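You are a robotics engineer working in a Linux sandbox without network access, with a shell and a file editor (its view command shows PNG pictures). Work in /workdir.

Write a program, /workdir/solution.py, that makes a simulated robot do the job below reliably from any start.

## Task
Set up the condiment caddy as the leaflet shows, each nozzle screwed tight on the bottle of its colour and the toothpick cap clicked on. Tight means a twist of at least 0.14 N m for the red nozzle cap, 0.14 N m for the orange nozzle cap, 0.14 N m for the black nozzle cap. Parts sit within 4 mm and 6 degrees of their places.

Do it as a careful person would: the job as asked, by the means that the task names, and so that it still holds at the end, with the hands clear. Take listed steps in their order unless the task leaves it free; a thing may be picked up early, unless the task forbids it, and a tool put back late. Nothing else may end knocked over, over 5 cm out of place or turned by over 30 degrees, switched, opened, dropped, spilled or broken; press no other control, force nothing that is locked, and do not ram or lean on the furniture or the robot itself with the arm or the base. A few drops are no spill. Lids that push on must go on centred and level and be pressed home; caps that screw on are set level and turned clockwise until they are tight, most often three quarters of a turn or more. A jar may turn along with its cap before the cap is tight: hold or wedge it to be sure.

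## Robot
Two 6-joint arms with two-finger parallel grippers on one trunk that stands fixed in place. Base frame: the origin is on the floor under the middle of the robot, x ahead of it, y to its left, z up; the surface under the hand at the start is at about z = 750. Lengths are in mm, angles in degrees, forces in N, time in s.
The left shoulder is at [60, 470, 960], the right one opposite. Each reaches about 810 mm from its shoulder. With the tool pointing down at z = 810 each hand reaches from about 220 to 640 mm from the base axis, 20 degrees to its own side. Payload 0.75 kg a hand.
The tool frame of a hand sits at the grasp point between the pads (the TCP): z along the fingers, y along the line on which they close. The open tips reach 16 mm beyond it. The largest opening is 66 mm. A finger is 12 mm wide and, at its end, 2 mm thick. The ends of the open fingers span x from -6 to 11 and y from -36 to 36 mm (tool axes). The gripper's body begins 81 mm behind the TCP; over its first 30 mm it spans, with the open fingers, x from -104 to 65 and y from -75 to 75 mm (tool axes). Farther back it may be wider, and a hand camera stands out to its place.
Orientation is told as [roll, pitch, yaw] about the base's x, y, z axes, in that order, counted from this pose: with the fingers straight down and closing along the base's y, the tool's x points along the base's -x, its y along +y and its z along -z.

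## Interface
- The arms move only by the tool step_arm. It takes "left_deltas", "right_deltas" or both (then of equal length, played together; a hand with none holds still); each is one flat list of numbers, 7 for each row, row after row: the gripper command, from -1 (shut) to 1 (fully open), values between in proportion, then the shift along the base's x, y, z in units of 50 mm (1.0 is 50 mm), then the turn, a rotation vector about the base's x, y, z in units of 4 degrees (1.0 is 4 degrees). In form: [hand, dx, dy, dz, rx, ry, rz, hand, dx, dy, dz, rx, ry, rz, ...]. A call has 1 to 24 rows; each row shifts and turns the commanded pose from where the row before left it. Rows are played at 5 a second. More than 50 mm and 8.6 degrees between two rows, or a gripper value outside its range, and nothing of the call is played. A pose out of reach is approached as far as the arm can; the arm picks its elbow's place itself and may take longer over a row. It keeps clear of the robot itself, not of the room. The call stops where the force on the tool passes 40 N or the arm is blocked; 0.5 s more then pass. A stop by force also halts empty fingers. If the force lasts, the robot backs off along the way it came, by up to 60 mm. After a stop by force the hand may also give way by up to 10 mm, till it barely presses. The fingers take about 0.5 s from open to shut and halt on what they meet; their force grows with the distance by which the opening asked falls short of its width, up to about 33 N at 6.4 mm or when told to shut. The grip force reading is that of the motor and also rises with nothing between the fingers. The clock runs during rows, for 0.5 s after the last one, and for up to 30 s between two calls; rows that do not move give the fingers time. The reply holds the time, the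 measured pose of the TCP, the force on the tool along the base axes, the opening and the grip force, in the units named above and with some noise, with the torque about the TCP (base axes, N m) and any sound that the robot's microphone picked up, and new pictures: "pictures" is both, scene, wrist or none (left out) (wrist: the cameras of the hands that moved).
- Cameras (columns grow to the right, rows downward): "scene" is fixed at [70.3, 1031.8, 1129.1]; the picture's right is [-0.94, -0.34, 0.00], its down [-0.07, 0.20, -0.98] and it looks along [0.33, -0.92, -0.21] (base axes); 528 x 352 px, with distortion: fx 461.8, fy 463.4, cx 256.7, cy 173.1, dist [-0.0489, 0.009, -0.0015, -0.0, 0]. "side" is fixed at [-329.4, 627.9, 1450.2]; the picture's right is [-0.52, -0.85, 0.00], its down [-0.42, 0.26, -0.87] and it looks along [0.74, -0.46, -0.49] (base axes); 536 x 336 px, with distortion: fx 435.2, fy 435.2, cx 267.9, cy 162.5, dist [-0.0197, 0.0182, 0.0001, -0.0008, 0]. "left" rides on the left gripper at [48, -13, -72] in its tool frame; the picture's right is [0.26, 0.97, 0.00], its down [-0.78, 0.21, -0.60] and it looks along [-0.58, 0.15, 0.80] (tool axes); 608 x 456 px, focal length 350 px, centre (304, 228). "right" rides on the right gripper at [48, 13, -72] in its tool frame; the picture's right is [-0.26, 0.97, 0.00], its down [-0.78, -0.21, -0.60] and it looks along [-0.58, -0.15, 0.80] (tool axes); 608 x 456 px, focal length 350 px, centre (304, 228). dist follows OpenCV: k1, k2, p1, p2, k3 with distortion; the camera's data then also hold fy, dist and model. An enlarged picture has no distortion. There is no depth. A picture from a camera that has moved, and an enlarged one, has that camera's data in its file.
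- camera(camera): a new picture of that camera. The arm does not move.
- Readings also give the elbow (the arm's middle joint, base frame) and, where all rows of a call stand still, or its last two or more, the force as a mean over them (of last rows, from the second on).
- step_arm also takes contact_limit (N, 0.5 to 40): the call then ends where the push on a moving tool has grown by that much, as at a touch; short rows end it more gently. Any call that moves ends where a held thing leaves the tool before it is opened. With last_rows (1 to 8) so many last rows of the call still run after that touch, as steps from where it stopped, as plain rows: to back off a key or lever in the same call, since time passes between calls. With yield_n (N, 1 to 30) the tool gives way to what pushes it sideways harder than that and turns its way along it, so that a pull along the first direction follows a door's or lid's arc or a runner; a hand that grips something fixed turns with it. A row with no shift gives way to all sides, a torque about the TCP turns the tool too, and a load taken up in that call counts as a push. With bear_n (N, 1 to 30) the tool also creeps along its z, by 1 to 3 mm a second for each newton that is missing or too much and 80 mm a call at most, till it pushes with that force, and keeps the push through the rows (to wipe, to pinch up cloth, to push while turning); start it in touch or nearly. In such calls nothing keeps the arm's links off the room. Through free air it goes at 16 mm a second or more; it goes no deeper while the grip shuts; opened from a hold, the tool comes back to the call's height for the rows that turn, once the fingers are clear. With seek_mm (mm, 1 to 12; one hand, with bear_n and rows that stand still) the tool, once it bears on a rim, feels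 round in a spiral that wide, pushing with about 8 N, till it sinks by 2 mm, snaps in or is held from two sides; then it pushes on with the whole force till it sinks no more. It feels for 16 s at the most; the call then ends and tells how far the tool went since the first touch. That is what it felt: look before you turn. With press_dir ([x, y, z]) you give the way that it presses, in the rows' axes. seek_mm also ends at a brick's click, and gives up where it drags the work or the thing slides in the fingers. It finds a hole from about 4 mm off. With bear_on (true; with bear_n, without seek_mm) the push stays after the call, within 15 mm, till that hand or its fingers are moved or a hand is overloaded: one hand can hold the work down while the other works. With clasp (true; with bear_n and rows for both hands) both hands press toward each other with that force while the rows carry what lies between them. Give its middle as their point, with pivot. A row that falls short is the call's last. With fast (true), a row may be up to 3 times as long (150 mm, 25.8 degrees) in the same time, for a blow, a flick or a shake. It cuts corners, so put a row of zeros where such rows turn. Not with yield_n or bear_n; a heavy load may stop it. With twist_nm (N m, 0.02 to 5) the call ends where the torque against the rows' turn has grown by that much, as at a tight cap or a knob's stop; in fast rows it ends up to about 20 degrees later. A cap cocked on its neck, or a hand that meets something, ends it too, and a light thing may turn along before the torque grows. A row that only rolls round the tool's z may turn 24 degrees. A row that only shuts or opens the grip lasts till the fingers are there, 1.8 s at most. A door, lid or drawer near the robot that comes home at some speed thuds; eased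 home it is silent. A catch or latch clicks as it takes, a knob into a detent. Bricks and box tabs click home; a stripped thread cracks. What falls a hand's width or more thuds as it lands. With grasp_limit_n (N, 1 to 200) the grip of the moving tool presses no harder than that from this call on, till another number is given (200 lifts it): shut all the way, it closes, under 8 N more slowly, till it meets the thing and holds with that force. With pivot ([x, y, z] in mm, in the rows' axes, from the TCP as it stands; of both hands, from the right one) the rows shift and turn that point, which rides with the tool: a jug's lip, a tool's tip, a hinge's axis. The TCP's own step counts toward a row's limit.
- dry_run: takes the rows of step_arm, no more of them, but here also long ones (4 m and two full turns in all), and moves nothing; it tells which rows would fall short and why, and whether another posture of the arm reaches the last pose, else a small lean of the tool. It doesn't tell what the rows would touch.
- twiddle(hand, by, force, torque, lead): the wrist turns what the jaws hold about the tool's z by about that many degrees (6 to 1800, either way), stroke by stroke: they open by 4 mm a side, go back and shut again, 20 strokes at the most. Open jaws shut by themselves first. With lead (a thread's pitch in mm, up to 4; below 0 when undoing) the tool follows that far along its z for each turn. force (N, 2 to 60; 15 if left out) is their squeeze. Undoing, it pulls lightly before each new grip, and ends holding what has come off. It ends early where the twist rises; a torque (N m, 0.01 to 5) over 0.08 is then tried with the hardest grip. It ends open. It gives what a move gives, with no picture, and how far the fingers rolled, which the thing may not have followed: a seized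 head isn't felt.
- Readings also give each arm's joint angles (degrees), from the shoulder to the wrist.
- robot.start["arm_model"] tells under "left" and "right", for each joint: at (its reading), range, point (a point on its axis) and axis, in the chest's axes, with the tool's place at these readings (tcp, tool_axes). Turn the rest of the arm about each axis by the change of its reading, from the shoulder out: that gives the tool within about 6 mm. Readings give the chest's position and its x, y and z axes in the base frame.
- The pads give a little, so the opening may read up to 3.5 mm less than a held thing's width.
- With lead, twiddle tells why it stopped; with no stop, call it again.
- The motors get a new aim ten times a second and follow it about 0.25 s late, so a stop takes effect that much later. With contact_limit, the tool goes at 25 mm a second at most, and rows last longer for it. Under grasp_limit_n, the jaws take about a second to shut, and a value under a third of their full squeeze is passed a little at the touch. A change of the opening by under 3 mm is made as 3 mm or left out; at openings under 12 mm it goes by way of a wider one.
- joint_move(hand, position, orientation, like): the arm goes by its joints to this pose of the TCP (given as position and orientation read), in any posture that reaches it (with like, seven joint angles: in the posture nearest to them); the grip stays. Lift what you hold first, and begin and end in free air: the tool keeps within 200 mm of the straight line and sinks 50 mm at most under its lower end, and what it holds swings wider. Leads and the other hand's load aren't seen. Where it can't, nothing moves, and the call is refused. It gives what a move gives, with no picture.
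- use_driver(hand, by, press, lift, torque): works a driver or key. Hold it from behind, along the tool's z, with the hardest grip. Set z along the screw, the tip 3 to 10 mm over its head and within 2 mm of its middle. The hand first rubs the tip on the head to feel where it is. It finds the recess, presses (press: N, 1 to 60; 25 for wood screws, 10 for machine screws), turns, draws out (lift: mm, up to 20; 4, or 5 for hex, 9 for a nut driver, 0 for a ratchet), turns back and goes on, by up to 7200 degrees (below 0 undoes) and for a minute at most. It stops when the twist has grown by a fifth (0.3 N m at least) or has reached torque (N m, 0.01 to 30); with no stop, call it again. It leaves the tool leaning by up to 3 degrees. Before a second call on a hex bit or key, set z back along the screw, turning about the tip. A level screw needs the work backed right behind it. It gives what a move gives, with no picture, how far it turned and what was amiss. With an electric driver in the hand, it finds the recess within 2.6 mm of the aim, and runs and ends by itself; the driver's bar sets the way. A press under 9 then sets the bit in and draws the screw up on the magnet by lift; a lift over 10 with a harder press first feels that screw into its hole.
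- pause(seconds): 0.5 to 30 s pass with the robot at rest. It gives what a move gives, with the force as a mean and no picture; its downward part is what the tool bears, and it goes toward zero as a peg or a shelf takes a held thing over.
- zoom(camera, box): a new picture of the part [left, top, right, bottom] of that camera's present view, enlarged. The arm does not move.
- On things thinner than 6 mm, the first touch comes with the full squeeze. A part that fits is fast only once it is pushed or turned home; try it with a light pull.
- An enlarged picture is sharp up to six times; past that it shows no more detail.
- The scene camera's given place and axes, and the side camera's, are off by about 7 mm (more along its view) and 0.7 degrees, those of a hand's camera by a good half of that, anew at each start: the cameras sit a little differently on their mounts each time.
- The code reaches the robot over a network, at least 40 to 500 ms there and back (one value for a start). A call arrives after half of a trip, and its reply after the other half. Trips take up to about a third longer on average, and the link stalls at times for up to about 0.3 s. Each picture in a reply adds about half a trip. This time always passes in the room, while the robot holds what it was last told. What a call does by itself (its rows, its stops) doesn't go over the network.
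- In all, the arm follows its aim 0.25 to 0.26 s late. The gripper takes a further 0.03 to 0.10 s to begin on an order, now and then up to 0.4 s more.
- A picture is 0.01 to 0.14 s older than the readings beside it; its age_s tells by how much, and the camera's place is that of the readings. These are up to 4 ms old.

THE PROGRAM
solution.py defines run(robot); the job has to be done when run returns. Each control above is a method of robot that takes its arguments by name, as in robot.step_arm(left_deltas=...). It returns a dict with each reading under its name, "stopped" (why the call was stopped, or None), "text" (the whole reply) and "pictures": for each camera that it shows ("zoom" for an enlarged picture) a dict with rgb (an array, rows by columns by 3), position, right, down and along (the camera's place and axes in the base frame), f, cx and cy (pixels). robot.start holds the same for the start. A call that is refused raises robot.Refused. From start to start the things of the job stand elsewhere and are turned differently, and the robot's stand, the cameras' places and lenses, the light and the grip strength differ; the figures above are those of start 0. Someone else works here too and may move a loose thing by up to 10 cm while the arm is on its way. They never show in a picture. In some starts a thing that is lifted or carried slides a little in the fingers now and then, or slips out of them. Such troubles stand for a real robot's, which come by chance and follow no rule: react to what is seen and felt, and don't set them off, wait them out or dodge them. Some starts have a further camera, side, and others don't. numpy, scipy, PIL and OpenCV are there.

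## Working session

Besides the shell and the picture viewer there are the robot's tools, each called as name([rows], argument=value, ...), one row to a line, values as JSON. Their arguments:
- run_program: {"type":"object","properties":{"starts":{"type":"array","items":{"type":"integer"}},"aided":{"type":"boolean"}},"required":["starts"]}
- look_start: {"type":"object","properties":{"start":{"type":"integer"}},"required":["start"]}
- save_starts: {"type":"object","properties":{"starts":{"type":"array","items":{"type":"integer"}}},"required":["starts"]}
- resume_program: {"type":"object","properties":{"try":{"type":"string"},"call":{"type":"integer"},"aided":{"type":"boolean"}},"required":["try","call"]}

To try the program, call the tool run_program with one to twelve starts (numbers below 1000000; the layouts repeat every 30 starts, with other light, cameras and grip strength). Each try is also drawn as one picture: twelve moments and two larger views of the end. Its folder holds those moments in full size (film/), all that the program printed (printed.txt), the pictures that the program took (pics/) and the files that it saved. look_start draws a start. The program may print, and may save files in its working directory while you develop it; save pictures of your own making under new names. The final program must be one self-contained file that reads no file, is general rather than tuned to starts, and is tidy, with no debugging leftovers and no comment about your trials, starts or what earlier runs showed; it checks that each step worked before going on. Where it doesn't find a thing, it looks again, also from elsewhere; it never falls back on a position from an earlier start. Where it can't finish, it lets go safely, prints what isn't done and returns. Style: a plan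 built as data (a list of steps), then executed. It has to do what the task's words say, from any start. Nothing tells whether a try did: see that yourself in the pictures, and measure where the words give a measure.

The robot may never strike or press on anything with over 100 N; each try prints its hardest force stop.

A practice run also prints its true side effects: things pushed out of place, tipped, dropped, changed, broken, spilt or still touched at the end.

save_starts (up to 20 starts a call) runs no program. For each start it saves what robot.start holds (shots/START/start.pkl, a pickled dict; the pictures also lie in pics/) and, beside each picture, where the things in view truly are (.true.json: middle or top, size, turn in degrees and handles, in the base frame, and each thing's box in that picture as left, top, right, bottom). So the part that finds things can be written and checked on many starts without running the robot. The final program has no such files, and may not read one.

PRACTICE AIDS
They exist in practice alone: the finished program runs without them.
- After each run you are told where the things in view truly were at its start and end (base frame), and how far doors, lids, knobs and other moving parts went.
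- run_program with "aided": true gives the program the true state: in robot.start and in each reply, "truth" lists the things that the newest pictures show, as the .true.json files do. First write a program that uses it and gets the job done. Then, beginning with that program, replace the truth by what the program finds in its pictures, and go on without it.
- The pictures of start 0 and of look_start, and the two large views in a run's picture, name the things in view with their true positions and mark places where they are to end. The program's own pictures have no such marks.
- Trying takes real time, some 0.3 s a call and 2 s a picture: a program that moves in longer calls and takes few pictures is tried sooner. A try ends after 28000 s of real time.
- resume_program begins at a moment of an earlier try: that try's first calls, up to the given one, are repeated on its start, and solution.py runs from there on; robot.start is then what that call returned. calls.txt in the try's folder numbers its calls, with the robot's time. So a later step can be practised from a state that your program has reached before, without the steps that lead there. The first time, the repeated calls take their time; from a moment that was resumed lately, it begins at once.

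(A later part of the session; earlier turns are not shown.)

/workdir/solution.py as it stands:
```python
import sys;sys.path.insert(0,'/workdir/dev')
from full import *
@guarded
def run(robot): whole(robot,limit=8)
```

```bash
cd /workdir; cat src/90_job.py; cat dev/full.py dev/wrap.py; cat dev/sm.py; ls dev
```

```text
# ---------------------------------------------------------------- the job

PLAN = [  # the leaflet's steps; the things of one step may come in any order
    ("back row", ["pot", "cup", "tissue box"]),
    ("lid on the pot", ["lid"]),
    ("front row", ["red bottle", "orange bottle", "black bottle", "jar"]),
    ("nozzles screwed on", ["red nozzle", "orange nozzle", "black nozzle"]),
    ("cap clicked on", ["jar cap"]),
    ("handle in its slot", ["handle"]),
    ("table number in the handle", ["card"]),
    ("chopsticks in the cup", ["chopsticks"]),
    ("empty rack left where it stood", ["rack"])]


def withdraw(rig, arm):
    """Opens an empty hand and takes it up and away."""
    arm.load = None
    if arm.grip < arm.opening + 3:
        rig.open(arm, arm.opening + 14)
    for way in (-STANDOFF * arm.tool()[:3, 2], 60 * UP):
        T = shifted(arm.tool(arm.aim), way)
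        if T[2, 3] < TABLE + 260 and straight(arm, arm.tool(arm.aim), T) and rig.glide(arm, T):
            return


def put_away(rig, arm):
    """Leaves what a hand holds on the table, standing or lying."""
    thing = arm.load
    grasp = Grasp(inverse(arm.hold), arm.grasp.point, arm.grasp.width)
    rests = [np.eye(4), *(rest for rest in (*thing.rests, *thing.falls) if rest[2, 2] < 0.7),
             pose(thing.pose[:3, :3], -thing.pose[:3, :3] @ thing.shape.middle)]
    for rest, spot in itertools.product(rests, free_spots(rig, thing, [arm], 6)):
        for yaw in np.arange(0, 360, 30):
            stance = put_stance(rig, arm, thing, grasp, spot, rest, yaw * DEG)
            if stance:
                return put(rig, thing, stance)
    raise Trouble(f"no place is found to leave the {thing.name}")


def recover(rig, trouble, bumped):
    """Gets ready to go on after something went wrong."""
    rig.unknown = NOT_YET_SEEN if rig.table is None else []
    for arm in rig.arms:
        arm.push = np.zeros(6)
        if arm.load is None or not arm.holds(arm.grasp.width):
            withdraw(rig, arm)
    if isinstance(trouble, Lost) and not rig.holder(trouble.thing):
        rig.forget(trouble.thing)
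    if bumped:
        take_stock(rig)


def done(thing):
    if thing.shape is RACK:
        return thing.taken_from is None or (
            thing.pose is not None and distance(thing, thing.pose, thing.taken_from) < 25)
    return thing.seated and thing.due and (thing.fastened or not thing.sink)


def advance(rig, thing):
    """Makes the next move toward having a thing in its seat, and fast there."""
    arm = rig.holder(thing)
    lost = [other for other in (*thing.bases, thing) if other.pose is None]
    laden = [other for other in rig.arms if other.load not in (None, thing)]
    if laden:
        put_away(rig, laden[0])
    elif lost:
        locate(rig, lost[0])
    elif thing.shape is RACK:
        slide_rack(rig, thing.taken_from)
    elif not thing.due:
        advance(rig, thing.base)
    elif thing.seated:
        (screw if thing.shape is NOZZLE else click)(rig, thing)
    elif arm is None:
        fetch(rig, thing)
    else:
        kind, stance = plan_onward(rig, thing, arm)
        {"seat": seat, "table": put, "hands": hand_over}[kind](rig, thing, stance)


def persist(rig, action, finished, patience=6):
    """Repeats an action until it has had its effect, recovering from troubles in between."""
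    trouble, bumps, allowed = None, rig.bumps, rig.bumps + 3
    for _ in range(25):
        try:
            if trouble:
                bumped, bumps = rig.bumps > bumps, rig.bumps
                recover(rig, trouble, bumped)
            if finished() or patience == 0 or rig.bumps >= allowed:
                return
            trouble = None
            action()
        except Trouble as latest:
            print(f"Trouble: {latest}.")
            trouble, patience = latest, max(patience - 1, 0)


def free_hands(rig):
    for arm in rig.arms:
        persist(rig, lambda: put_away(rig, arm), lambda: arm.load is None, 2)


def inspect(rig, things):
    """Looks over the caddy for whether these things still are in their seats."""
    things = [thing for thing in things if thing.seated]
    views = views_around(rig, np.vstack([thing.dots(15) for thing in things]), 3, (280, 380)) if things else []
    for thing in things:
        if thing.pose is not None and thing.base.pose is not None:
            try:
                confirm(rig, views, thing)
            except Lost as lost:
                rig.forget(lost.thing)


def carry_out(rig, things):
    """Does one of the leaflet's steps."""
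    things = [thing for thing in things if not done(thing)]
    if len(things) > 1 and all(thing.base.pose is not None and thing.pose is not None for thing in things):
        things = best_order(rig, things)
    for thing in things:
        if thing.due:
            persist(rig, lambda: advance(rig, thing), lambda: done(thing))
            free_hands(rig)


def run(robot):
    rig = Rig(robot)
    steps = [(name, [rig.things[thing] for thing in things]) for name, things in PLAN]
    parts = [thing for _, things in steps for thing in things]
    persist(rig, lambda: look_round(rig), lambda: rig.table is not None, 3)
    for _ in range(3 if rig.table is not None else 0):
        for _, things in steps:
            carry_out(rig, things)
        with contextlib.suppress(Trouble):
            inspect(rig, parts)
        if all(map(done, parts)):
            break
    for arm in rig.arms:
        with contextlib.suppress(Trouble):
            park(rig, arm)
    for name, things in steps:
        for thing in itertools.filterfalse(done, things):
            print(f"Not done: {name} ({thing.name}).")
from wrap import *
def whole(robot,resume=None,limit=6,only=None):
    install()
    if only: sol.PLAN=[(n,[t for t in ts if t in only]) for n,ts in sol.PLAN if set(ts)&set(only)]
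    def looked(r,dt,rig):
        out=[]
        for n,t in rig.things.items():
            if t.pose is None: out.append(n+' MISSING')
            elif n in S.truth:
                e=sol.distance(t,t.pose,getattr(rig,'fix',np.eye(4))@tp(n))
                if e>4: out.append('%s off %.0f'%(n,e))
        log('LOOKED',rig.table[0],out,'%.0fs cpu'%dt);checkpoint(rig,'survey')
    def calibrated(r,dt,rig,*a):
        if 'caddy' in S.truth: rig.fix=rig.things['caddy'].pose@inverse(tp('caddy'))
        log('CALIBRATED',len(r),'%.0fs cpu'%dt,getattr(rig,'fix',np.eye(4))[:3,3].round(1),[(a.errors[:6]/DEG).round(1) for a in rig.arms])
    hook('look_round',looked);hook('calibrate',calibrated)
    hook('free_hands',lambda r,dt,rig:checkpoint(rig,''))
    hook('best_order',lambda r,dt,rig,ts:log('ORDER',[t.name for t in r],'%.0fs'%dt))
    hook('inspect',before=lambda rig,t:log('INSPECT'))
    hook('put_away',before=lambda rig,a:log('PUT AWAY'))
    hook('take_stock',before=lambda rig:log('STOCK'))
    S.troubles=0
    def troubled(rig,e,b):
        S.troubles+=1
        if S.troubles>=limit or S.t>2400: raise RuntimeError('dev abort')
    hook('recover',before=troubled)
    hook('slide_rack',lambda r,dt,rig,g:log('SLID',(rig.things['rack'].pose-g)[:3,3].round(1),'home %.0f'%distance(rig.things['rack'],rig.things['rack'].pose,rig.things['rack'].taken_from) if rig.things['rack'].taken_from is not None else ''),before=lambda rig,g:log('SLIDE',rig.things['rack'].pose[:2,3].round(),g[:2,3].round(),round(wrap(heading(g[:3,0])-heading(rig.things['rack'].pose[:3,0]))/DEG)))
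    hook('square_up',lambda r,dt,rig,a,b:log('SQUARED %.1f'%(askew(b)/DEG),rel(b)))
    if resume:
        rig=restore(robot,*resume);S.rig=rig;real=sol.Rig
        for k in('bumps','snaps'): setattr(rig,k,getattr(rig,k,0))
        sol.Rig=lambda r:rig
    sol.run(Spy(robot))
"""development wrapper: logs calls, truth against belief, checkpoints"""
import sol,exp,pickle,time,functools,traceback,sys
from exp import *
LOG=open('log.txt','w');S=type('S',(),{})();S.n=0;S.t=0;S.truth={};S.shots=[];S.rig=None;S.depth=0;S.views=[];S.k=0;S.age={};S.held=set()
def log(*a): print('%4d %5.0f'%(S.n,S.t),' '*S.depth,*a,file=LOG,flush=True)
class Spy:
    def __init__(s,robot): s.r=robot;s.start=robot.start;s.Refused=robot.Refused;S.truth.update({NAMES.get(o['name'],o['name']):o for o in robot.start.get('truth',[])})
    def __getattr__(s,name):
        f=getattr(s.r,name)
        def g(**k):
            r=f(**k);S.n+=1;S.t=r.get('time',S.t)
            S.fresh={NAMES.get(o['name'],o['name']):o for o in r.get('truth',[])}
            if S.rig: S.held|={a.load.name for a in S.rig.arms if a.load}
            for n,o in S.fresh.items():
                p=S.truth.get(n);S.age[n]=S.n
                if p and n not in S.held and (norm(np.subtract(o['centre'],p['centre']))>(2.5 if n=='caddy' else 5) or abs(o['tilt']-p['tilt'])>6): log('MOVED',n,p['centre'],p['tilt'],'->',o['centre'],o['tilt'])
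                if S.rig and n in S.rig.things and not S.rig.holder(S.rig.things[n]): S.held.discard(n)
            S.truth.update(S.fresh)
            extra=[l for l in r['text'].split('\n') if l and not l.startswith(('left_','right_','time','chest','truth','picture','new pic','stops so far','stopped in','left joints allow','right joints allow'))]
            if r.get('stopped') or (extra and name not in('camera','zoom')) or 'heard' in r['text']: log('!!',(r.get('stopped') or '')[:110],[e[:110] for e in extra])
            return r
        return g
def tp(n): return tpose(S.truth[n]) if n in S.truth else None
def rel(t):
    A,B=tp(t.base.name),tp(t.name)
    if A is None or B is None: return ''
    L=inverse(A@t.seat)@B;return 'true off seat %s tilt %.1f yaw %.1f'%(L[:3,3].round(1),S.truth[t.name]['tilt'],wrap(heading(L[:3,0]),t.period or 2*np.pi)/DEG)
def hook(name,after=None,before=None,owner=sol):
    f=getattr(owner,name)
    def g(*a,**k):
        if before: before(*a,**k)
        t0=time.process_time();S.depth+=1
        try: r=f(*a,**k)
        except Trouble as e: S.depth-=1;log(name,'raised',e);raise
        S.depth-=1
        if after: after(r,time.process_time()-t0,*a,**k)
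        return r
    setattr(owner,name,g)
def st(s): return '%s tilt %.0f z%.0f x%.0f w%.0f op %.0f at %s lean %.0f'%(s.arm.name[0].upper(),s.grasp.tilt/DEG,s.grasp.point[2],s.grasp.point[0],s.grasp.width,s.opening,s.pose[:3,3].round(),angle(s.pose[:3,2],UP)/DEG)
def state(rig,arm):
    r=rig.reply;return 'miss %s F %s M %s op %.1f'%((arm.tool()[:3,3]-arm.tool(arm.aim)[:3,3]).round(1),r[arm.name+'_wrist_force'],r[arm.name+'_wrist_torque'],arm.opening)
def save_view(keep=0):
    while len(S.views)>keep:
        v=S.views.pop(0)
        if v.items: cv2.imwrite('v%03d.jpg'%v.k,overlay(v,v.items)[:,:,::-1],[1,88])
def install(deep=True):
    hook('plan_transfer',lambda r,dt,rig,t:log('NO PLAN',t.name,'%.0fs'%dt) if r is None else log('PLAN',t.name,'%.1f'%r[0],st(r[2]),r[1],st(r[3]),'%.0fs'%dt))
    hook('plan_onward',lambda r,dt,rig,t,a:log('ONWARD',t.name,r[0],st(r[1]),'%.1f'%r[1].cost,'%.0fs'%dt))
    hook('recognise',lambda r,dt,rig,v,t,*a:log('recognise',t.name,r,r and t.middle.round(),'true',S.truth.get(t.name,{}).get('centre')) if not r or t.last_seen is not None else None)
    hook('locate',before=lambda rig,t:log('LOCATE',t.name))
    hook('recover',before=lambda rig,e,b:log('RECOVER',e,b))
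    hook('check_seat',lambda r,dt,rig,v,t:log('CHECK',t.name,t.seated,np.round(np.array(misfit(t,t.base.pose,t.pose))/[1,1,DEG],1),rel(t)))
    hook('shut_on',lambda r,dt,rig,a,t,g,T:log('shut',t.name,state(rig,a)))
    hook('settle',lambda r,dt,rig,a,*x,**k:log('settled',r.round(1)),owner=sol.Rig)
    hook('wiggle',lambda r,dt,rig,a,T,x:log('wiggled',x,'h %.1f'%height_over(a,T),state(rig,a)))
    hook('lower',lambda r,dt,rig,a,T,h,x:log('lowered',h,r,'h %.1f'%height_over(a,T),state(rig,a)))
    hook('line_up',lambda T,dt,rig,a,w,l:T is None or log('lined',np.round(np.array(misfit(a.load,T@a.hold@inverse(a.load.seat),a.load.pose))/[1,1,DEG],1),rel(a.load)))
    hook('watch',lambda r,dt,rig,a,t:log('watch',r and ((r.tool()@r.mount)[:3,3]-t.middle).round(),'%.1fs'%dt))
    hook('press_home',lambda r,dt,rig,a,p,f:log('pressed',r,state(rig,a)))
    hook('sight_cap',lambda r,dt,rig,v,t:log('cap',np.round(np.array(misfit(t,t.base.pose,t.pose))/[1,1,DEG],1),rel(t),t.shape is NOZZLE and 'bottle %.1f true %s'%(askew(t.base)/DEG,rel(t.base)[-5:])))
    hook('plan_strokes',lambda r,dt,rig,t:log('STROKES',t.name,'%.1f'%r[0],r[1] and (r[1].name,len(r[2])*10-10,round(angle(r[2][0][:3,2],-UP)/DEG)),'%.1fs'%dt))
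    hook('twisted',lambda r,dt,rig,a,t,k:log('twisted %.0f'%t.turned,k and k[16:75],'M6 %.2f'%(np.array(rig.reply[a.name+'_wrist_torque'])@a.reading[:3,2]/a.reading[2,2]),state(rig,a)))
    hook('let_go',before=lambda rig,a,*o:log('let go',state(rig,a)))
    hook('play',lambda r,dt,rig,a,p,speed=80,*x,**k:log('play',speed,state(rig,a)) if speed<=25 else None,owner=sol.Rig)
    S.raw=[]
    def sent(r,dt,rig,a,cs,**k): S.rig=rig;S.raw.append(dict(n=S.n,arm=a.name,cmd=np.array([unchain(shifted(T,-a.shoulder)) for T in cs]),q=a.q,aim=a.aim,F=rig.reply[a.name+'_wrist_force']+rig.reply[a.name+'_wrist_torque'],load=a.load and a.load.name,stop=r,bias=a.bias,sense=a.sense))
    hook('send',sent,owner=sol.Rig)
    def snapped(v,dt,rig,arm,*a): save_view(4);S.k+=1;v.items=[];v.k=S.k;S.views.append(v)
    hook('snap',snapped,owner=sol.Rig)
    ofit=sol.fit;osight=sol.sight
    def sight(rig,views,t,spread):
        last=[]
        def fit(*a,**k): last.append(ofit(*a,**k));return last[-1]
        sol.fit=fit;old=t.pose
        try: return osight(rig,views,t,spread)
        finally:
            sol.fit=ofit;f=max(last,key=lambda f:f.support);tr=S.truth.get(t.name) if S.age.get(t.name,-9)>S.n-len(views)*3 else None
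            for v in views:
                if hasattr(v,'items'): v.items.append((t.shape,f.pose))
            log('v'+','.join('%03d'%getattr(v,'k',0) for v in views),t.name,' '.join('%.2f/%d'%(x.support,x.amount) for x in last),'d',(apply(f.pose,t.shape.middle)-apply(old,t.shape.middle)).round(1),(rotvec(f.pose[:3,:3]@old[:3,:3].T)/DEG).round(1),'err',tr and (apply(f.pose,t.shape.middle*UP)-apply(getattr(rig,'fix',np.eye(4)),tr['centre'])).round(1))
    sol.sight=sight
    oload=sol.sight_load
    def sight_load(rig,views,arm):
        last=[];t=arm.load;old=t.pose
        def fit(*a,**k): last.append(ofit(*a,**k));return last[-1]
        sol.fit=fit;r=oload(rig,views,arm);sol.fit=ofit;tr=S.truth.get(t.name) if S.age.get(t.name,-9)>S.n-len(views)*3 else None
        for v in views:
            if hasattr(v,'items'): v.items.append((t.shape,t.pose))
        log('v'+','.join('%03d'%getattr(v,'k',0) for v in views),'held',t.name,r,'%.2f/%d'%(last[0].support,last[0].amount),len(last)>1 and '%.2f'%max(f.support for f in last[1:]),'d',(t.middle-apply(old,t.shape.middle)).round(1),(rotvec(t.pose[:3,:3]@old[:3,:3].T)/DEG).round(1),'err',tr and (apply(t.pose,t.shape.middle*UP)-apply(getattr(rig,'fix',np.eye(4)),tr['centre'])).round(1),'op',arm.opening)
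        return r
    sol.sight_load=sight_load
def checkpoint(rig,tag):
    keep=rig.robot,rig.reply;rig.robot=None;rig.reply={k:v for k,v in rig.reply.items() if k!='pictures'}
    shapes={id(v):k for k,v in vars(sol).items() if isinstance(v,sol.Shape)}
    class P(pickle.Pickler):
        def persistent_id(s,o): return shapes.get(id(o)) if isinstance(o,sol.Shape) else None
    P(open('ck_%d.pkl'%S.n,'wb')).dump((rig,S.truth));rig.robot,rig.reply=keep;log('CHECKPOINT',tag)
def restore(robot,run,n):
    class U(pickle.Unpickler):
        def persistent_load(s,k): return getattr(sol,k)
    rig,tr=U(open('/workdir/runs/%s/ck_%d.pkl'%(run,n),'rb')).load();S.truth=tr;rig.robot=Spy(robot);S.n=n
    new=catalogue()
    for a in rig.arms: a.straining=False
    rig.reply.setdefault('text','')
    rig.things.setdefault('rack',new['rack'])
    for k,t in rig.things.items():
        for f in vars(new[k]):
            if f not in('pose','seated','last_seen','base','fastened','confirmed','on_base','taken_from','turned') or not hasattr(t,f): setattr(t,f,getattr(new[k],f))
    return rig
def quick(robot,run):
    """reuses a stored calibration and survey"""
    from dt import prep
    rig0,views,tr=prep(run);d=pickle.load(open(f'/workdir/runs/{run}/survey.pkl','rb'))
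    rig=sol.Rig(Spy(robot));rig.fix=d['caddy']@inverse(d['truth']['caddy']);rig.table=rig0.table;rig.unknown=[]
    for a,e,v in zip(rig.arms,d['errors'],(views[8],views[0])): a.set_errors(e);a.gain=v.gain
    for n,T in tr.items():
        if n!='card': rig.things[n].pose=T
    for n in('card','leaflet'): sol.recognise(rig,views,rig.things[n],rig.things[n].rests)
    return rig
def which(robot):
    p=np.array(robot.start['left_position']+robot.start['right_position'])
    return min(RUNS,key=lambda r:norm(p-np.array((lambda s:s['left_position']+s['right_position'])(pickle.load(open('/workdir/shots/%s/start.pkl'%r.split('start')[1],'rb'))))))
def guarded(f):
    def g(robot):
        t0=time.time()
        try: f(robot)
        except Exception: log(traceback.format_exc());print(traceback.format_exc()[-90:])
        pickle.dump(getattr(S,'raw',[]),open('raw.pkl','wb'))
        save_view();print('%d calls %.0f s sim %.0f s real %.0f s cpu'%(S.n,S.t,time.time()-t0,time.process_time()))
    return g
"""summary of a run's logs"""
import sys,re,glob
for d in sorted(glob.glob('/workdir/runs/%s_start*'%sys.argv[1]),key=lambda d:int(d.split('start')[1])):
    if len(sys.argv)>2 and d.split('start')[1] not in sys.argv[2:]: continue
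    print('==',d.split('/')[-1]);L=open(d+'/log.txt').read().split('\n');last=None;n=0
    cur=None;lined=wig=0
    for l in L:
        m=re.match(r' *(\d+) +(\d+) +(.*)',l)
        if not m:
            if l: print(l[:150])
            continue
        k,t,s=m.groups()
        if s.startswith('lined'): lined+=1
        if s.startswith('wiggled'): wig+=1
        if s.startswith('CHECK '):
            if lined>2 or wig>1 or 'False' in s: print(k,'lined',lined,'wig',wig,s[6:110])
            lined=wig=0
        if s.startswith(('MOVED','RECOVER','!!','LOCATE','PUT AWAY','STOCK','NUDGE')) and 'twist' not in s and 'snap' not in s and 'torque grew' not in s:
            key=s[:40]
            if key!=last and n<14: print(k,s[:130]);n+=1
            last=key
__pycache__
a.txt
b.txt
cadfit.py
cal5.py
cal_006_start27.pkl
cal_006_start5.pkl
cols.pkl
d1.py
dr.py
dt.py
e1.py
e2.py
e3.py
e4.py
e5.py
errm.py
exp.py
fs.py
full.py
gp.py
hp.py
hp1.txt
hp2.txt
hp3.py
j1.py
j2.py
j3.py
j4.py
j5.py
j6.py
k.pkl
k5.pkl
kin.py
lay.py
lay.txt
lay0.png
lay1.png
lay2.py
lay3.py
load.py
mont.py
need.py
p0.txt
p1.txt
pd.py
plan_all.txt
plan_test.py
pv.py
rig2.py
rk.py
rw.py
sag.py
sag2.py
sc0.png
sc1.png
sd0.png
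sheet.py
shp.py
sm.py
sol.py
src_025
sub.py
t.png
t1.py
t2.png
t2.py
t3.py
t4.py
t5.py
t6.py
t7.py
t8.py
t9.py
tc.py
tc2.py
tc3.py
tw.py
v.py
wrap.py
```

```bash
cd /workdir; grep -h -i "left the\|leaves\|slip\|thud" runs/0[123]*/log.txt | cut -c1-200 | head -30; echo; grep -l -i "thud" runs/0[123]*/log.txt; ls runs | tr '\n' ' ' | cut -c1-1500; cat dev/sub.py build.sh; cat dev/plan_test.py
```

```text
  55    96    !! None ['heard: thud']
  65   112     !! stopped in row 6 (left hand): the held thing left the tool; the commanded pose is now the measured one ['stopped in row 6 (left hand): the held thing left the tool; the commanded pos
  67   117   !! stopped in row 19 (left hand): the force on the tool passed its limit at 40 N (the readings are from after the stop); the commanded pose is now the measured one ['heard: thud, thud', '
 188   292    !! None ['heard: thud', 'stops so far: 16, the hardest at 42 N']
 189   293     !! stopped in row 4 (left hand): the arm was blocked (hand on the robot's body); the commanded pose is now the measured one ['heard: thud', 'stops so far: 17, the hardest at 42 N', "sto
  90   166   !! stopped in row 5 (left hand): the held thing left the tool; the commanded pose is now the measured one ['stopped in row 5 (left hand): the held thing left the tool; the commanded pose 
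 163   275     !! None ['heard: thud']
 254   384    !! stopped in row 17 (right hand): the held thing left the tool; the commanded pose is now the measured one ["right joints allow a turn about the tool's z of: [110.0, -230.0]"]
 275   414    !! stopped in row 16 (right hand): the held thing left the tool; the commanded pose is now the measured one ["right joints allow a turn about the tool's z of: [110.0, -230.0]"]
 150   279    !! stopped in row 18 (right hand): the held thing left the tool; the commanded pose is now the measured one ["right joints allow a turn about the tool's z of: [110.0, -230.0]"]
 168   310    !! stopped in row 14 (right hand): the held thing left the tool; the commanded pose is now the measured one ["right joints allow a turn about the tool's z of: [130.0, -210.0]"]
  62    98    !! stopped in row 6 (left hand): the held thing left the tool; the commanded pose is now the measured one []
  38    83    !! stopped in row 3 (right hand): the held thing left the tool; the commanded pose is now the measured one []
 708  1318    !!  ['heard: thud, thud']
  75   185     !!  ['heard: thud, thud, thud']
  81   199    !! stopped in row 6 (right hand): the held thing left the tool; the commanded pose is now the measured one []
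 629  1064    !! stopped in row 8 (left hand): the held thing left the tool; the commanded pose is now the measured one []

runs/021_start12/log.txt
runs/021_start5/log.txt
runs/025_start8/log.txt
runs/029_start16/log.txt
003_start1 004_start0 005_start0 006_start27 006_start5 007_start5 008_start5 009_start5 010_start27 010_start5 011_start5 012_start0 012_start5 013_start5 014_start5 015_start5 016_start5 017_start5 018_start12 018_start13 018_start16 018_start28 018_start3 018_start7 019_start0 019_start12 019_start3 019_start5 020_start12 020_start5 021_start0 021_start12 021_start28 021_start5 022_start5 023_start0 023_start12 023_start13 023_start28 023_start3 023_start5 024_start0 024_start13 024_start28 024_start3 024_start5 024_start7 025_start1 025_start12 025_start17 025_start4 025_start5 025_start8 026_start10 026_start14 026_start17 026_start2 026_start22 026_start26 026_start28 026_start29 026_start3 026_start7 026_start8 026_start9 027_start7 028_start7 029_start14 029_start16 029_start3 029_start7 030_start3 031_start22 031_start3 031_start7 031_start9 032_start1 032_start11 032_start12 032_start13 032_start15 032_start16 032_start18 032_start29 032_start3 032_start6 032_start7 032_start8 
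def sub(f,a,b,n=1):
    f='/workdir/src/'+f if '/' not in f else f
    s=open(f).read();assert a in s,(f,a);assert n!=1 or s.count(a)==1,('many',f,a);open(f,'w').write(s.replace(a,b))
#!/bin/bash
# concatenates src/*.py into dev/sol.py; "build.sh final" also writes solution.py
cd /workdir; cat src/*.py > dev/sol.py
[ "$1" = final ] && cp dev/sol.py solution.py
exit 0
from exp import *
import json,re,types
def layout(s):
    txt=open('/workdir/dev/lay.txt').read().split('== ')[s+1];out={}
    for m in re.finditer(r'^\s+([a-z ]+?)\s+(\[.*?\]) (\[.*?\]) (\S+) (\d+)',txt,re.M):
        o=dict(name=m[1],centre=json.loads(m[2]),yaw=float(m[4]),tilt=float(m[5]));out[NAMES[m[1]]]=tpose(o)
    return out
def spots(rig):
    pts=np.vstack([apply(t.pose,t.shape.skin)[:,:2] for t in rig.things.values() if t.pose is not None and t.name!='leaflet']);eq=ConvexHull(pts).equations
    g=box(np.arange(200,720,10),np.arange(-560,520,10),[TABLE]);return g[(g[:,:2]@eq[:,:2].T+eq[:,2]).max(1)<-5]
def make(s):
    rig=Rig(types.SimpleNamespace(start=pickle.load(open(f'/workdir/shots/{s}/start.pkl','rb'))))
    for n,T in layout(s).items(): rig.things[n].pose=T
    th=rig.things;th['rack'].pose=min((P@inverse(HANDLE_IN_RACK) for P in th['handle'].variants(th['handle'].pose)),key=lambda R:norm((R@CARD_IN_RACK-th['card'].pose)[:3,3]));c=th['caddy'].pose[:2,3]-(245,495);rig.table=c,c+TABLE_SIZE;rig.unknown=[];rig.room[WALL]=pose(p=(0,min(-600,c[1]),0))
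    x=max([630]+[apply(t.pose,t.shape.skin)[:,0].max()+20 for t in th.values() if t.pose is not None and t.pose[1,3]<0])
    th['leaflet'].pose=pose(rz(-90*DEG)@LEAFLET_LEAN,(x+15,c[1]+340,752));rig.room[LEAFLET_STAND]=th['leaflet'].pose@inverse(pose(LEAFLET_LEAN));return rig
def far(t): return -min(norm((t.goal[:3,3]-a.shoulder)[:2]) for a in RIG.arms)
if __name__=='__main__':
  for s in map(int,sys.argv[1:]):
    RIG=rig=make(s);th=rig.things;t0=time.time();out=[]
    col=('red','orange','black')
    for group in(['pot','cup','tissue box'],['lid'],[c+' bottle' for c in col]+['jar'],[c+' nozzle' for c in col],['jar cap'],['handle'],['card'],['chopsticks']):
      for t in best_order(rig,[th[n] for n in group]):
        txt=t.name.replace('bottle','B').replace('nozzle','N').replace('orange ','o').replace('black ','k').replace('red ','r').replace('tissue box','tis').replace('chopsticks','chop')+':'
        try:
          if t in racked(rig) and not handy(rig,t):
            g=nearer_rack(rig);txt+='slide ' if g is not None else 'NOSLIDE '
            if g is not None: shift_rack(rig,g)
          for i in range(5):
            r=insist(plan_transfer,rig,t)
            if r is None: raise Trouble('no way is found to carry')
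            c,kind,a,b=r;txt+='%s%d%s%s%.0f '%(a.arm.name[0].upper(),round(a.grasp.tilt/DEG),'c'*(a.grasp.width==18),{'seat':'=','table':'_','hands':'>'}[kind],c)
            if kind!='table':break
            t.pose=b.pose if b.pose[2,2]<.7 else pose(rz(heading(b.pose[:3,0])),[*b.pose[:2,3],750])
          t.pose=t.goal;t.seated=True
          if 'nozzle' in t.name:
            c,arm,tools=plan_strokes(rig,t);txt+='@%s%d/%d/%.0f '%(arm.name[0].upper(),round(angle(tools[0][:3,2],-UP)/DEG),10*len(tools)-10,c);t.pose=shifted(t.goal,-6*UP)
        except Trouble as e: txt+='FAIL('+str(e)[16:21]+') ';t.pose=t.goal
        if not re.fullmatch(r'[^:]*:[LR]-?\d+=[0-3] ',txt): out.append(txt)
    print(s,'%ds'%(time.time()-t0),'|'.join(out),flush=True)
```

```bash
cd /workdir; for f in $(grep -l "left the tool" runs/0[23]*/log.txt); do echo "== $f"; grep -B4 -A3 "left the tool" $f | cut -c1-170 | head -9; done | head -120
```

```text
== runs/021_start12/log.txt
  55    96    !! None ['heard: thud']
  59   102  settled [-238.8  174.6  -10.5]
  60   103  glide 30 miss [-209.7  158.9   -4. ] F [6.9, -6.3, 7.2] M [0.48, 0.11, -0.23] op 11.7
  61   105  let go miss [-210.4  161.6    2.3] F [6.8, -2.4, 21.4] M [0.69, -0.03, -0.3] op 12.1
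  65   112     !! stopped in row 6 (left hand): the held thing left the tool; the commanded pose is now the measured one ['stopped in row 6 (left hand): the held thing le
  66   112   v011 caddy 0.02/9 d [-0.   0.8 -0.2] [-0.  -0.  -0.2] err [ 0.1  0.8 -0.2]
  66   112   v011 handle 0.00/0 d [0. 0. 0.] [0. 0. 0.] err [ 269.5 -208.1  -60. ]
  66   112  CHECK handle True [0. 0. 0.] true off seat [-224.   194.9   85. ] tilt 57.0 yaw -20.0
== runs/021_start28/log.txt
  86   159  settled [-0.9  1.2 -0.5]
  87   160  shut chopsticks miss [-1.9  1.5 -1.9] F [-2.2, 6.1, 4.8] M [-0.12, -0.1, -0.03] op 26.9
  89   162  v018 chopsticks 0.64/91 d [ 1.2 -0.7  0.1] [ 0.3 -0.1  0.5] err [-0.5 -1.7 -2. ]
  89   162  ONWARD chopsticks seat L tilt 90 z150 x0 op 44 at [ 448. -109.  760.] 3.5 0s
  90   166   !! stopped in row 5 (left hand): the held thing left the tool; the commanded pose is now the measured one ['stopped in row 5 (left hand): the held thing left
  90   166  send raised the chopsticks is not where it should be
  90   166  RECOVER the chopsticks is not where it should be
  93   170  LOCATE chopsticks
== runs/023_start13/log.txt
 253   380   !! None ["right joints allow a turn about the tool's z of: [240.0, -110.0]"]
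 254   384    MOVED caddy [550.0, -66.0, 767.0] 0 -> [546.0, -67.0, 767.0] 0
 254   384    MOVED red bottle [552.0, -174.0, 818.0] 0 -> [540.0, -170.0, 820.0] 8
 254   384    MOVED red nozzle [552.0, -174.0, 888.0] 0 -> [533.0, -165.0, 890.0] 8
 254   384    !! stopped in row 17 (right hand): the held thing left the tool; the commanded pose is now the measured one ["right joints allow a turn about the tool's z o
 254   384  RECOVER the right hand was stopped at the red nozzle
 255   385    !! None ["left joints allow a turn about the tool's z of: [170.0, -170.0]"]
 256   386    !! None ["right joints allow a turn about the tool's z of: [110.0, -230.0]"]
--
== runs/023_start28/log.txt
 148   273  settled [-1.  -0.2 -0.6]
 149   275   !! None ["right joints allow a turn about the tool's z of: [230.0, -110.0]"]
 150   279    MOVED red bottle [344.0, -47.0, 818.0] 0 -> [336.0, -49.0, 820.0] 8
 150   279    MOVED red nozzle [344.0, -47.0, 888.0] 0 -> [326.0, -50.0, 890.0] 8
 150   279    !! stopped in row 18 (right hand): the held thing left the tool; the commanded pose is now the measured one ["right joints allow a turn about the tool's z o
 150   279  RECOVER the right hand was stopped at the red nozzle
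 151   280    !! None ["left joints allow a turn about the tool's z of: [170.0, -170.0]"]
 152   282    !! None ["right joints allow a turn about the tool's z of: [110.0, -230.0]"]
--
== runs/024_start13/log.txt
  56    90  v013 red bottle 0.70/141 d [ 0.1  0.3 -0.8] [ 0.  -0.  -0.4] err [ 0.1  0.3 -0.8]
  59    93  v014 red bottle 0.69/167 d [-0.3  0.1 -0.3] [-0. -0.  0.] err [-0.2  0.5 -0.3]
  60    95  settled [0.1 0.6 0.2]
  61    96  shut red bottle miss [ 0.5  0.9 -0.9] F [-7.6, 4.1, 2.0] M [-0.23, -0.25, 0.05] op 45.1
  62    98    !! stopped in row 6 (left hand): the held thing left the tool; the commanded pose is now the measured one []
  62    98   send raised the red bottle is not where it should be
  62    98  play raised the red bottle is not where it should be
  62    98  RECOVER the red bottle is not where it should be False
== runs/024_start7/log.txt
  34    78  settled [0.2 0.2 1.3]
  35    79  shut chopsticks miss [ 0.3 -0.3  0.2] F [-4.3, -3.4, 5.2] M [0.24, -0.04, -0.06] op 30.2
  37    81  v009 chopsticks 0.29/68 0.29/68 d [0.1 0.4 0.9] [-0.5 -0.1 -0.3] err [ 0.6  1.5 -0.8]
  37    81  ONWARD chopsticks seat R tilt 80 z125 x0 op 44 at [ 628. -122.  761.] 2.3 0s
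  38    83    !! stopped in row 3 (right hand): the held thing left the tool; the commanded pose is now the measured one []
  38    83   send raised the chopsticks is not where it should be
  38    83  play raised the chopsticks is not where it should be
  38    83  RECOVER the chopsticks is not where it should be False
== runs/032_start29/log.txt
  76   189  v035 pot 0.79/92 d [ 0.1 -0.2 -0.4] [ 0.   0.1 -0. ] err [-0.1 -0.7 -0.4]
  78   192  v036 pot 0.77/104 d [-0.2  0.1 -0.2] [0. 0. 0.] err [-0.3 -0.6 -0.2]
  79   194  settled [-1.2  0.3 -0.1]
  80   196  shut pot miss [-1.4  0.  -0.1] F [-3.9, -1.1, 4.8] M [0.09, -0.35, -0.01] op 53.1
  81   199    !! stopped in row 6 (right hand): the held thing left the tool; the commanded pose is now the measured one []
  81   199   send raised the pot is not where it should be
  81   199  play raised the pot is not where it should be
  81   199   RECOVER the pot is not where it should be False
== runs/032_start3/log.txt
 624  1050  settled [-1.6 -0.3 -0.9]
 625  1051  shut handle miss [-0.9 -0.5 -0.8] F [-14.5, 13.0, 1.8] M [-0.03, 0.05, -0.02] op 11.5
 627  1053  v167 held handle True 0.75/141 False d [-0.1 -0.2 -0.3] [-0.3  0.1 -0.2] err [0.7 0.1 0.1] op 11.5
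 627  1053  ONWARD handle seat L tilt 50 z101 x45 w12 op 21 at [526. -99. 758.] lean 0 1.8 0s
 629  1064    !! stopped in row 8 (left hand): the held thing left the tool; the commanded pose is now the measured one []
 629  1064   send raised the handle is not where it should be
 629  1064  play raised the handle is not where it should be
 629  1064   RECOVER the handle is not where it should be False
```

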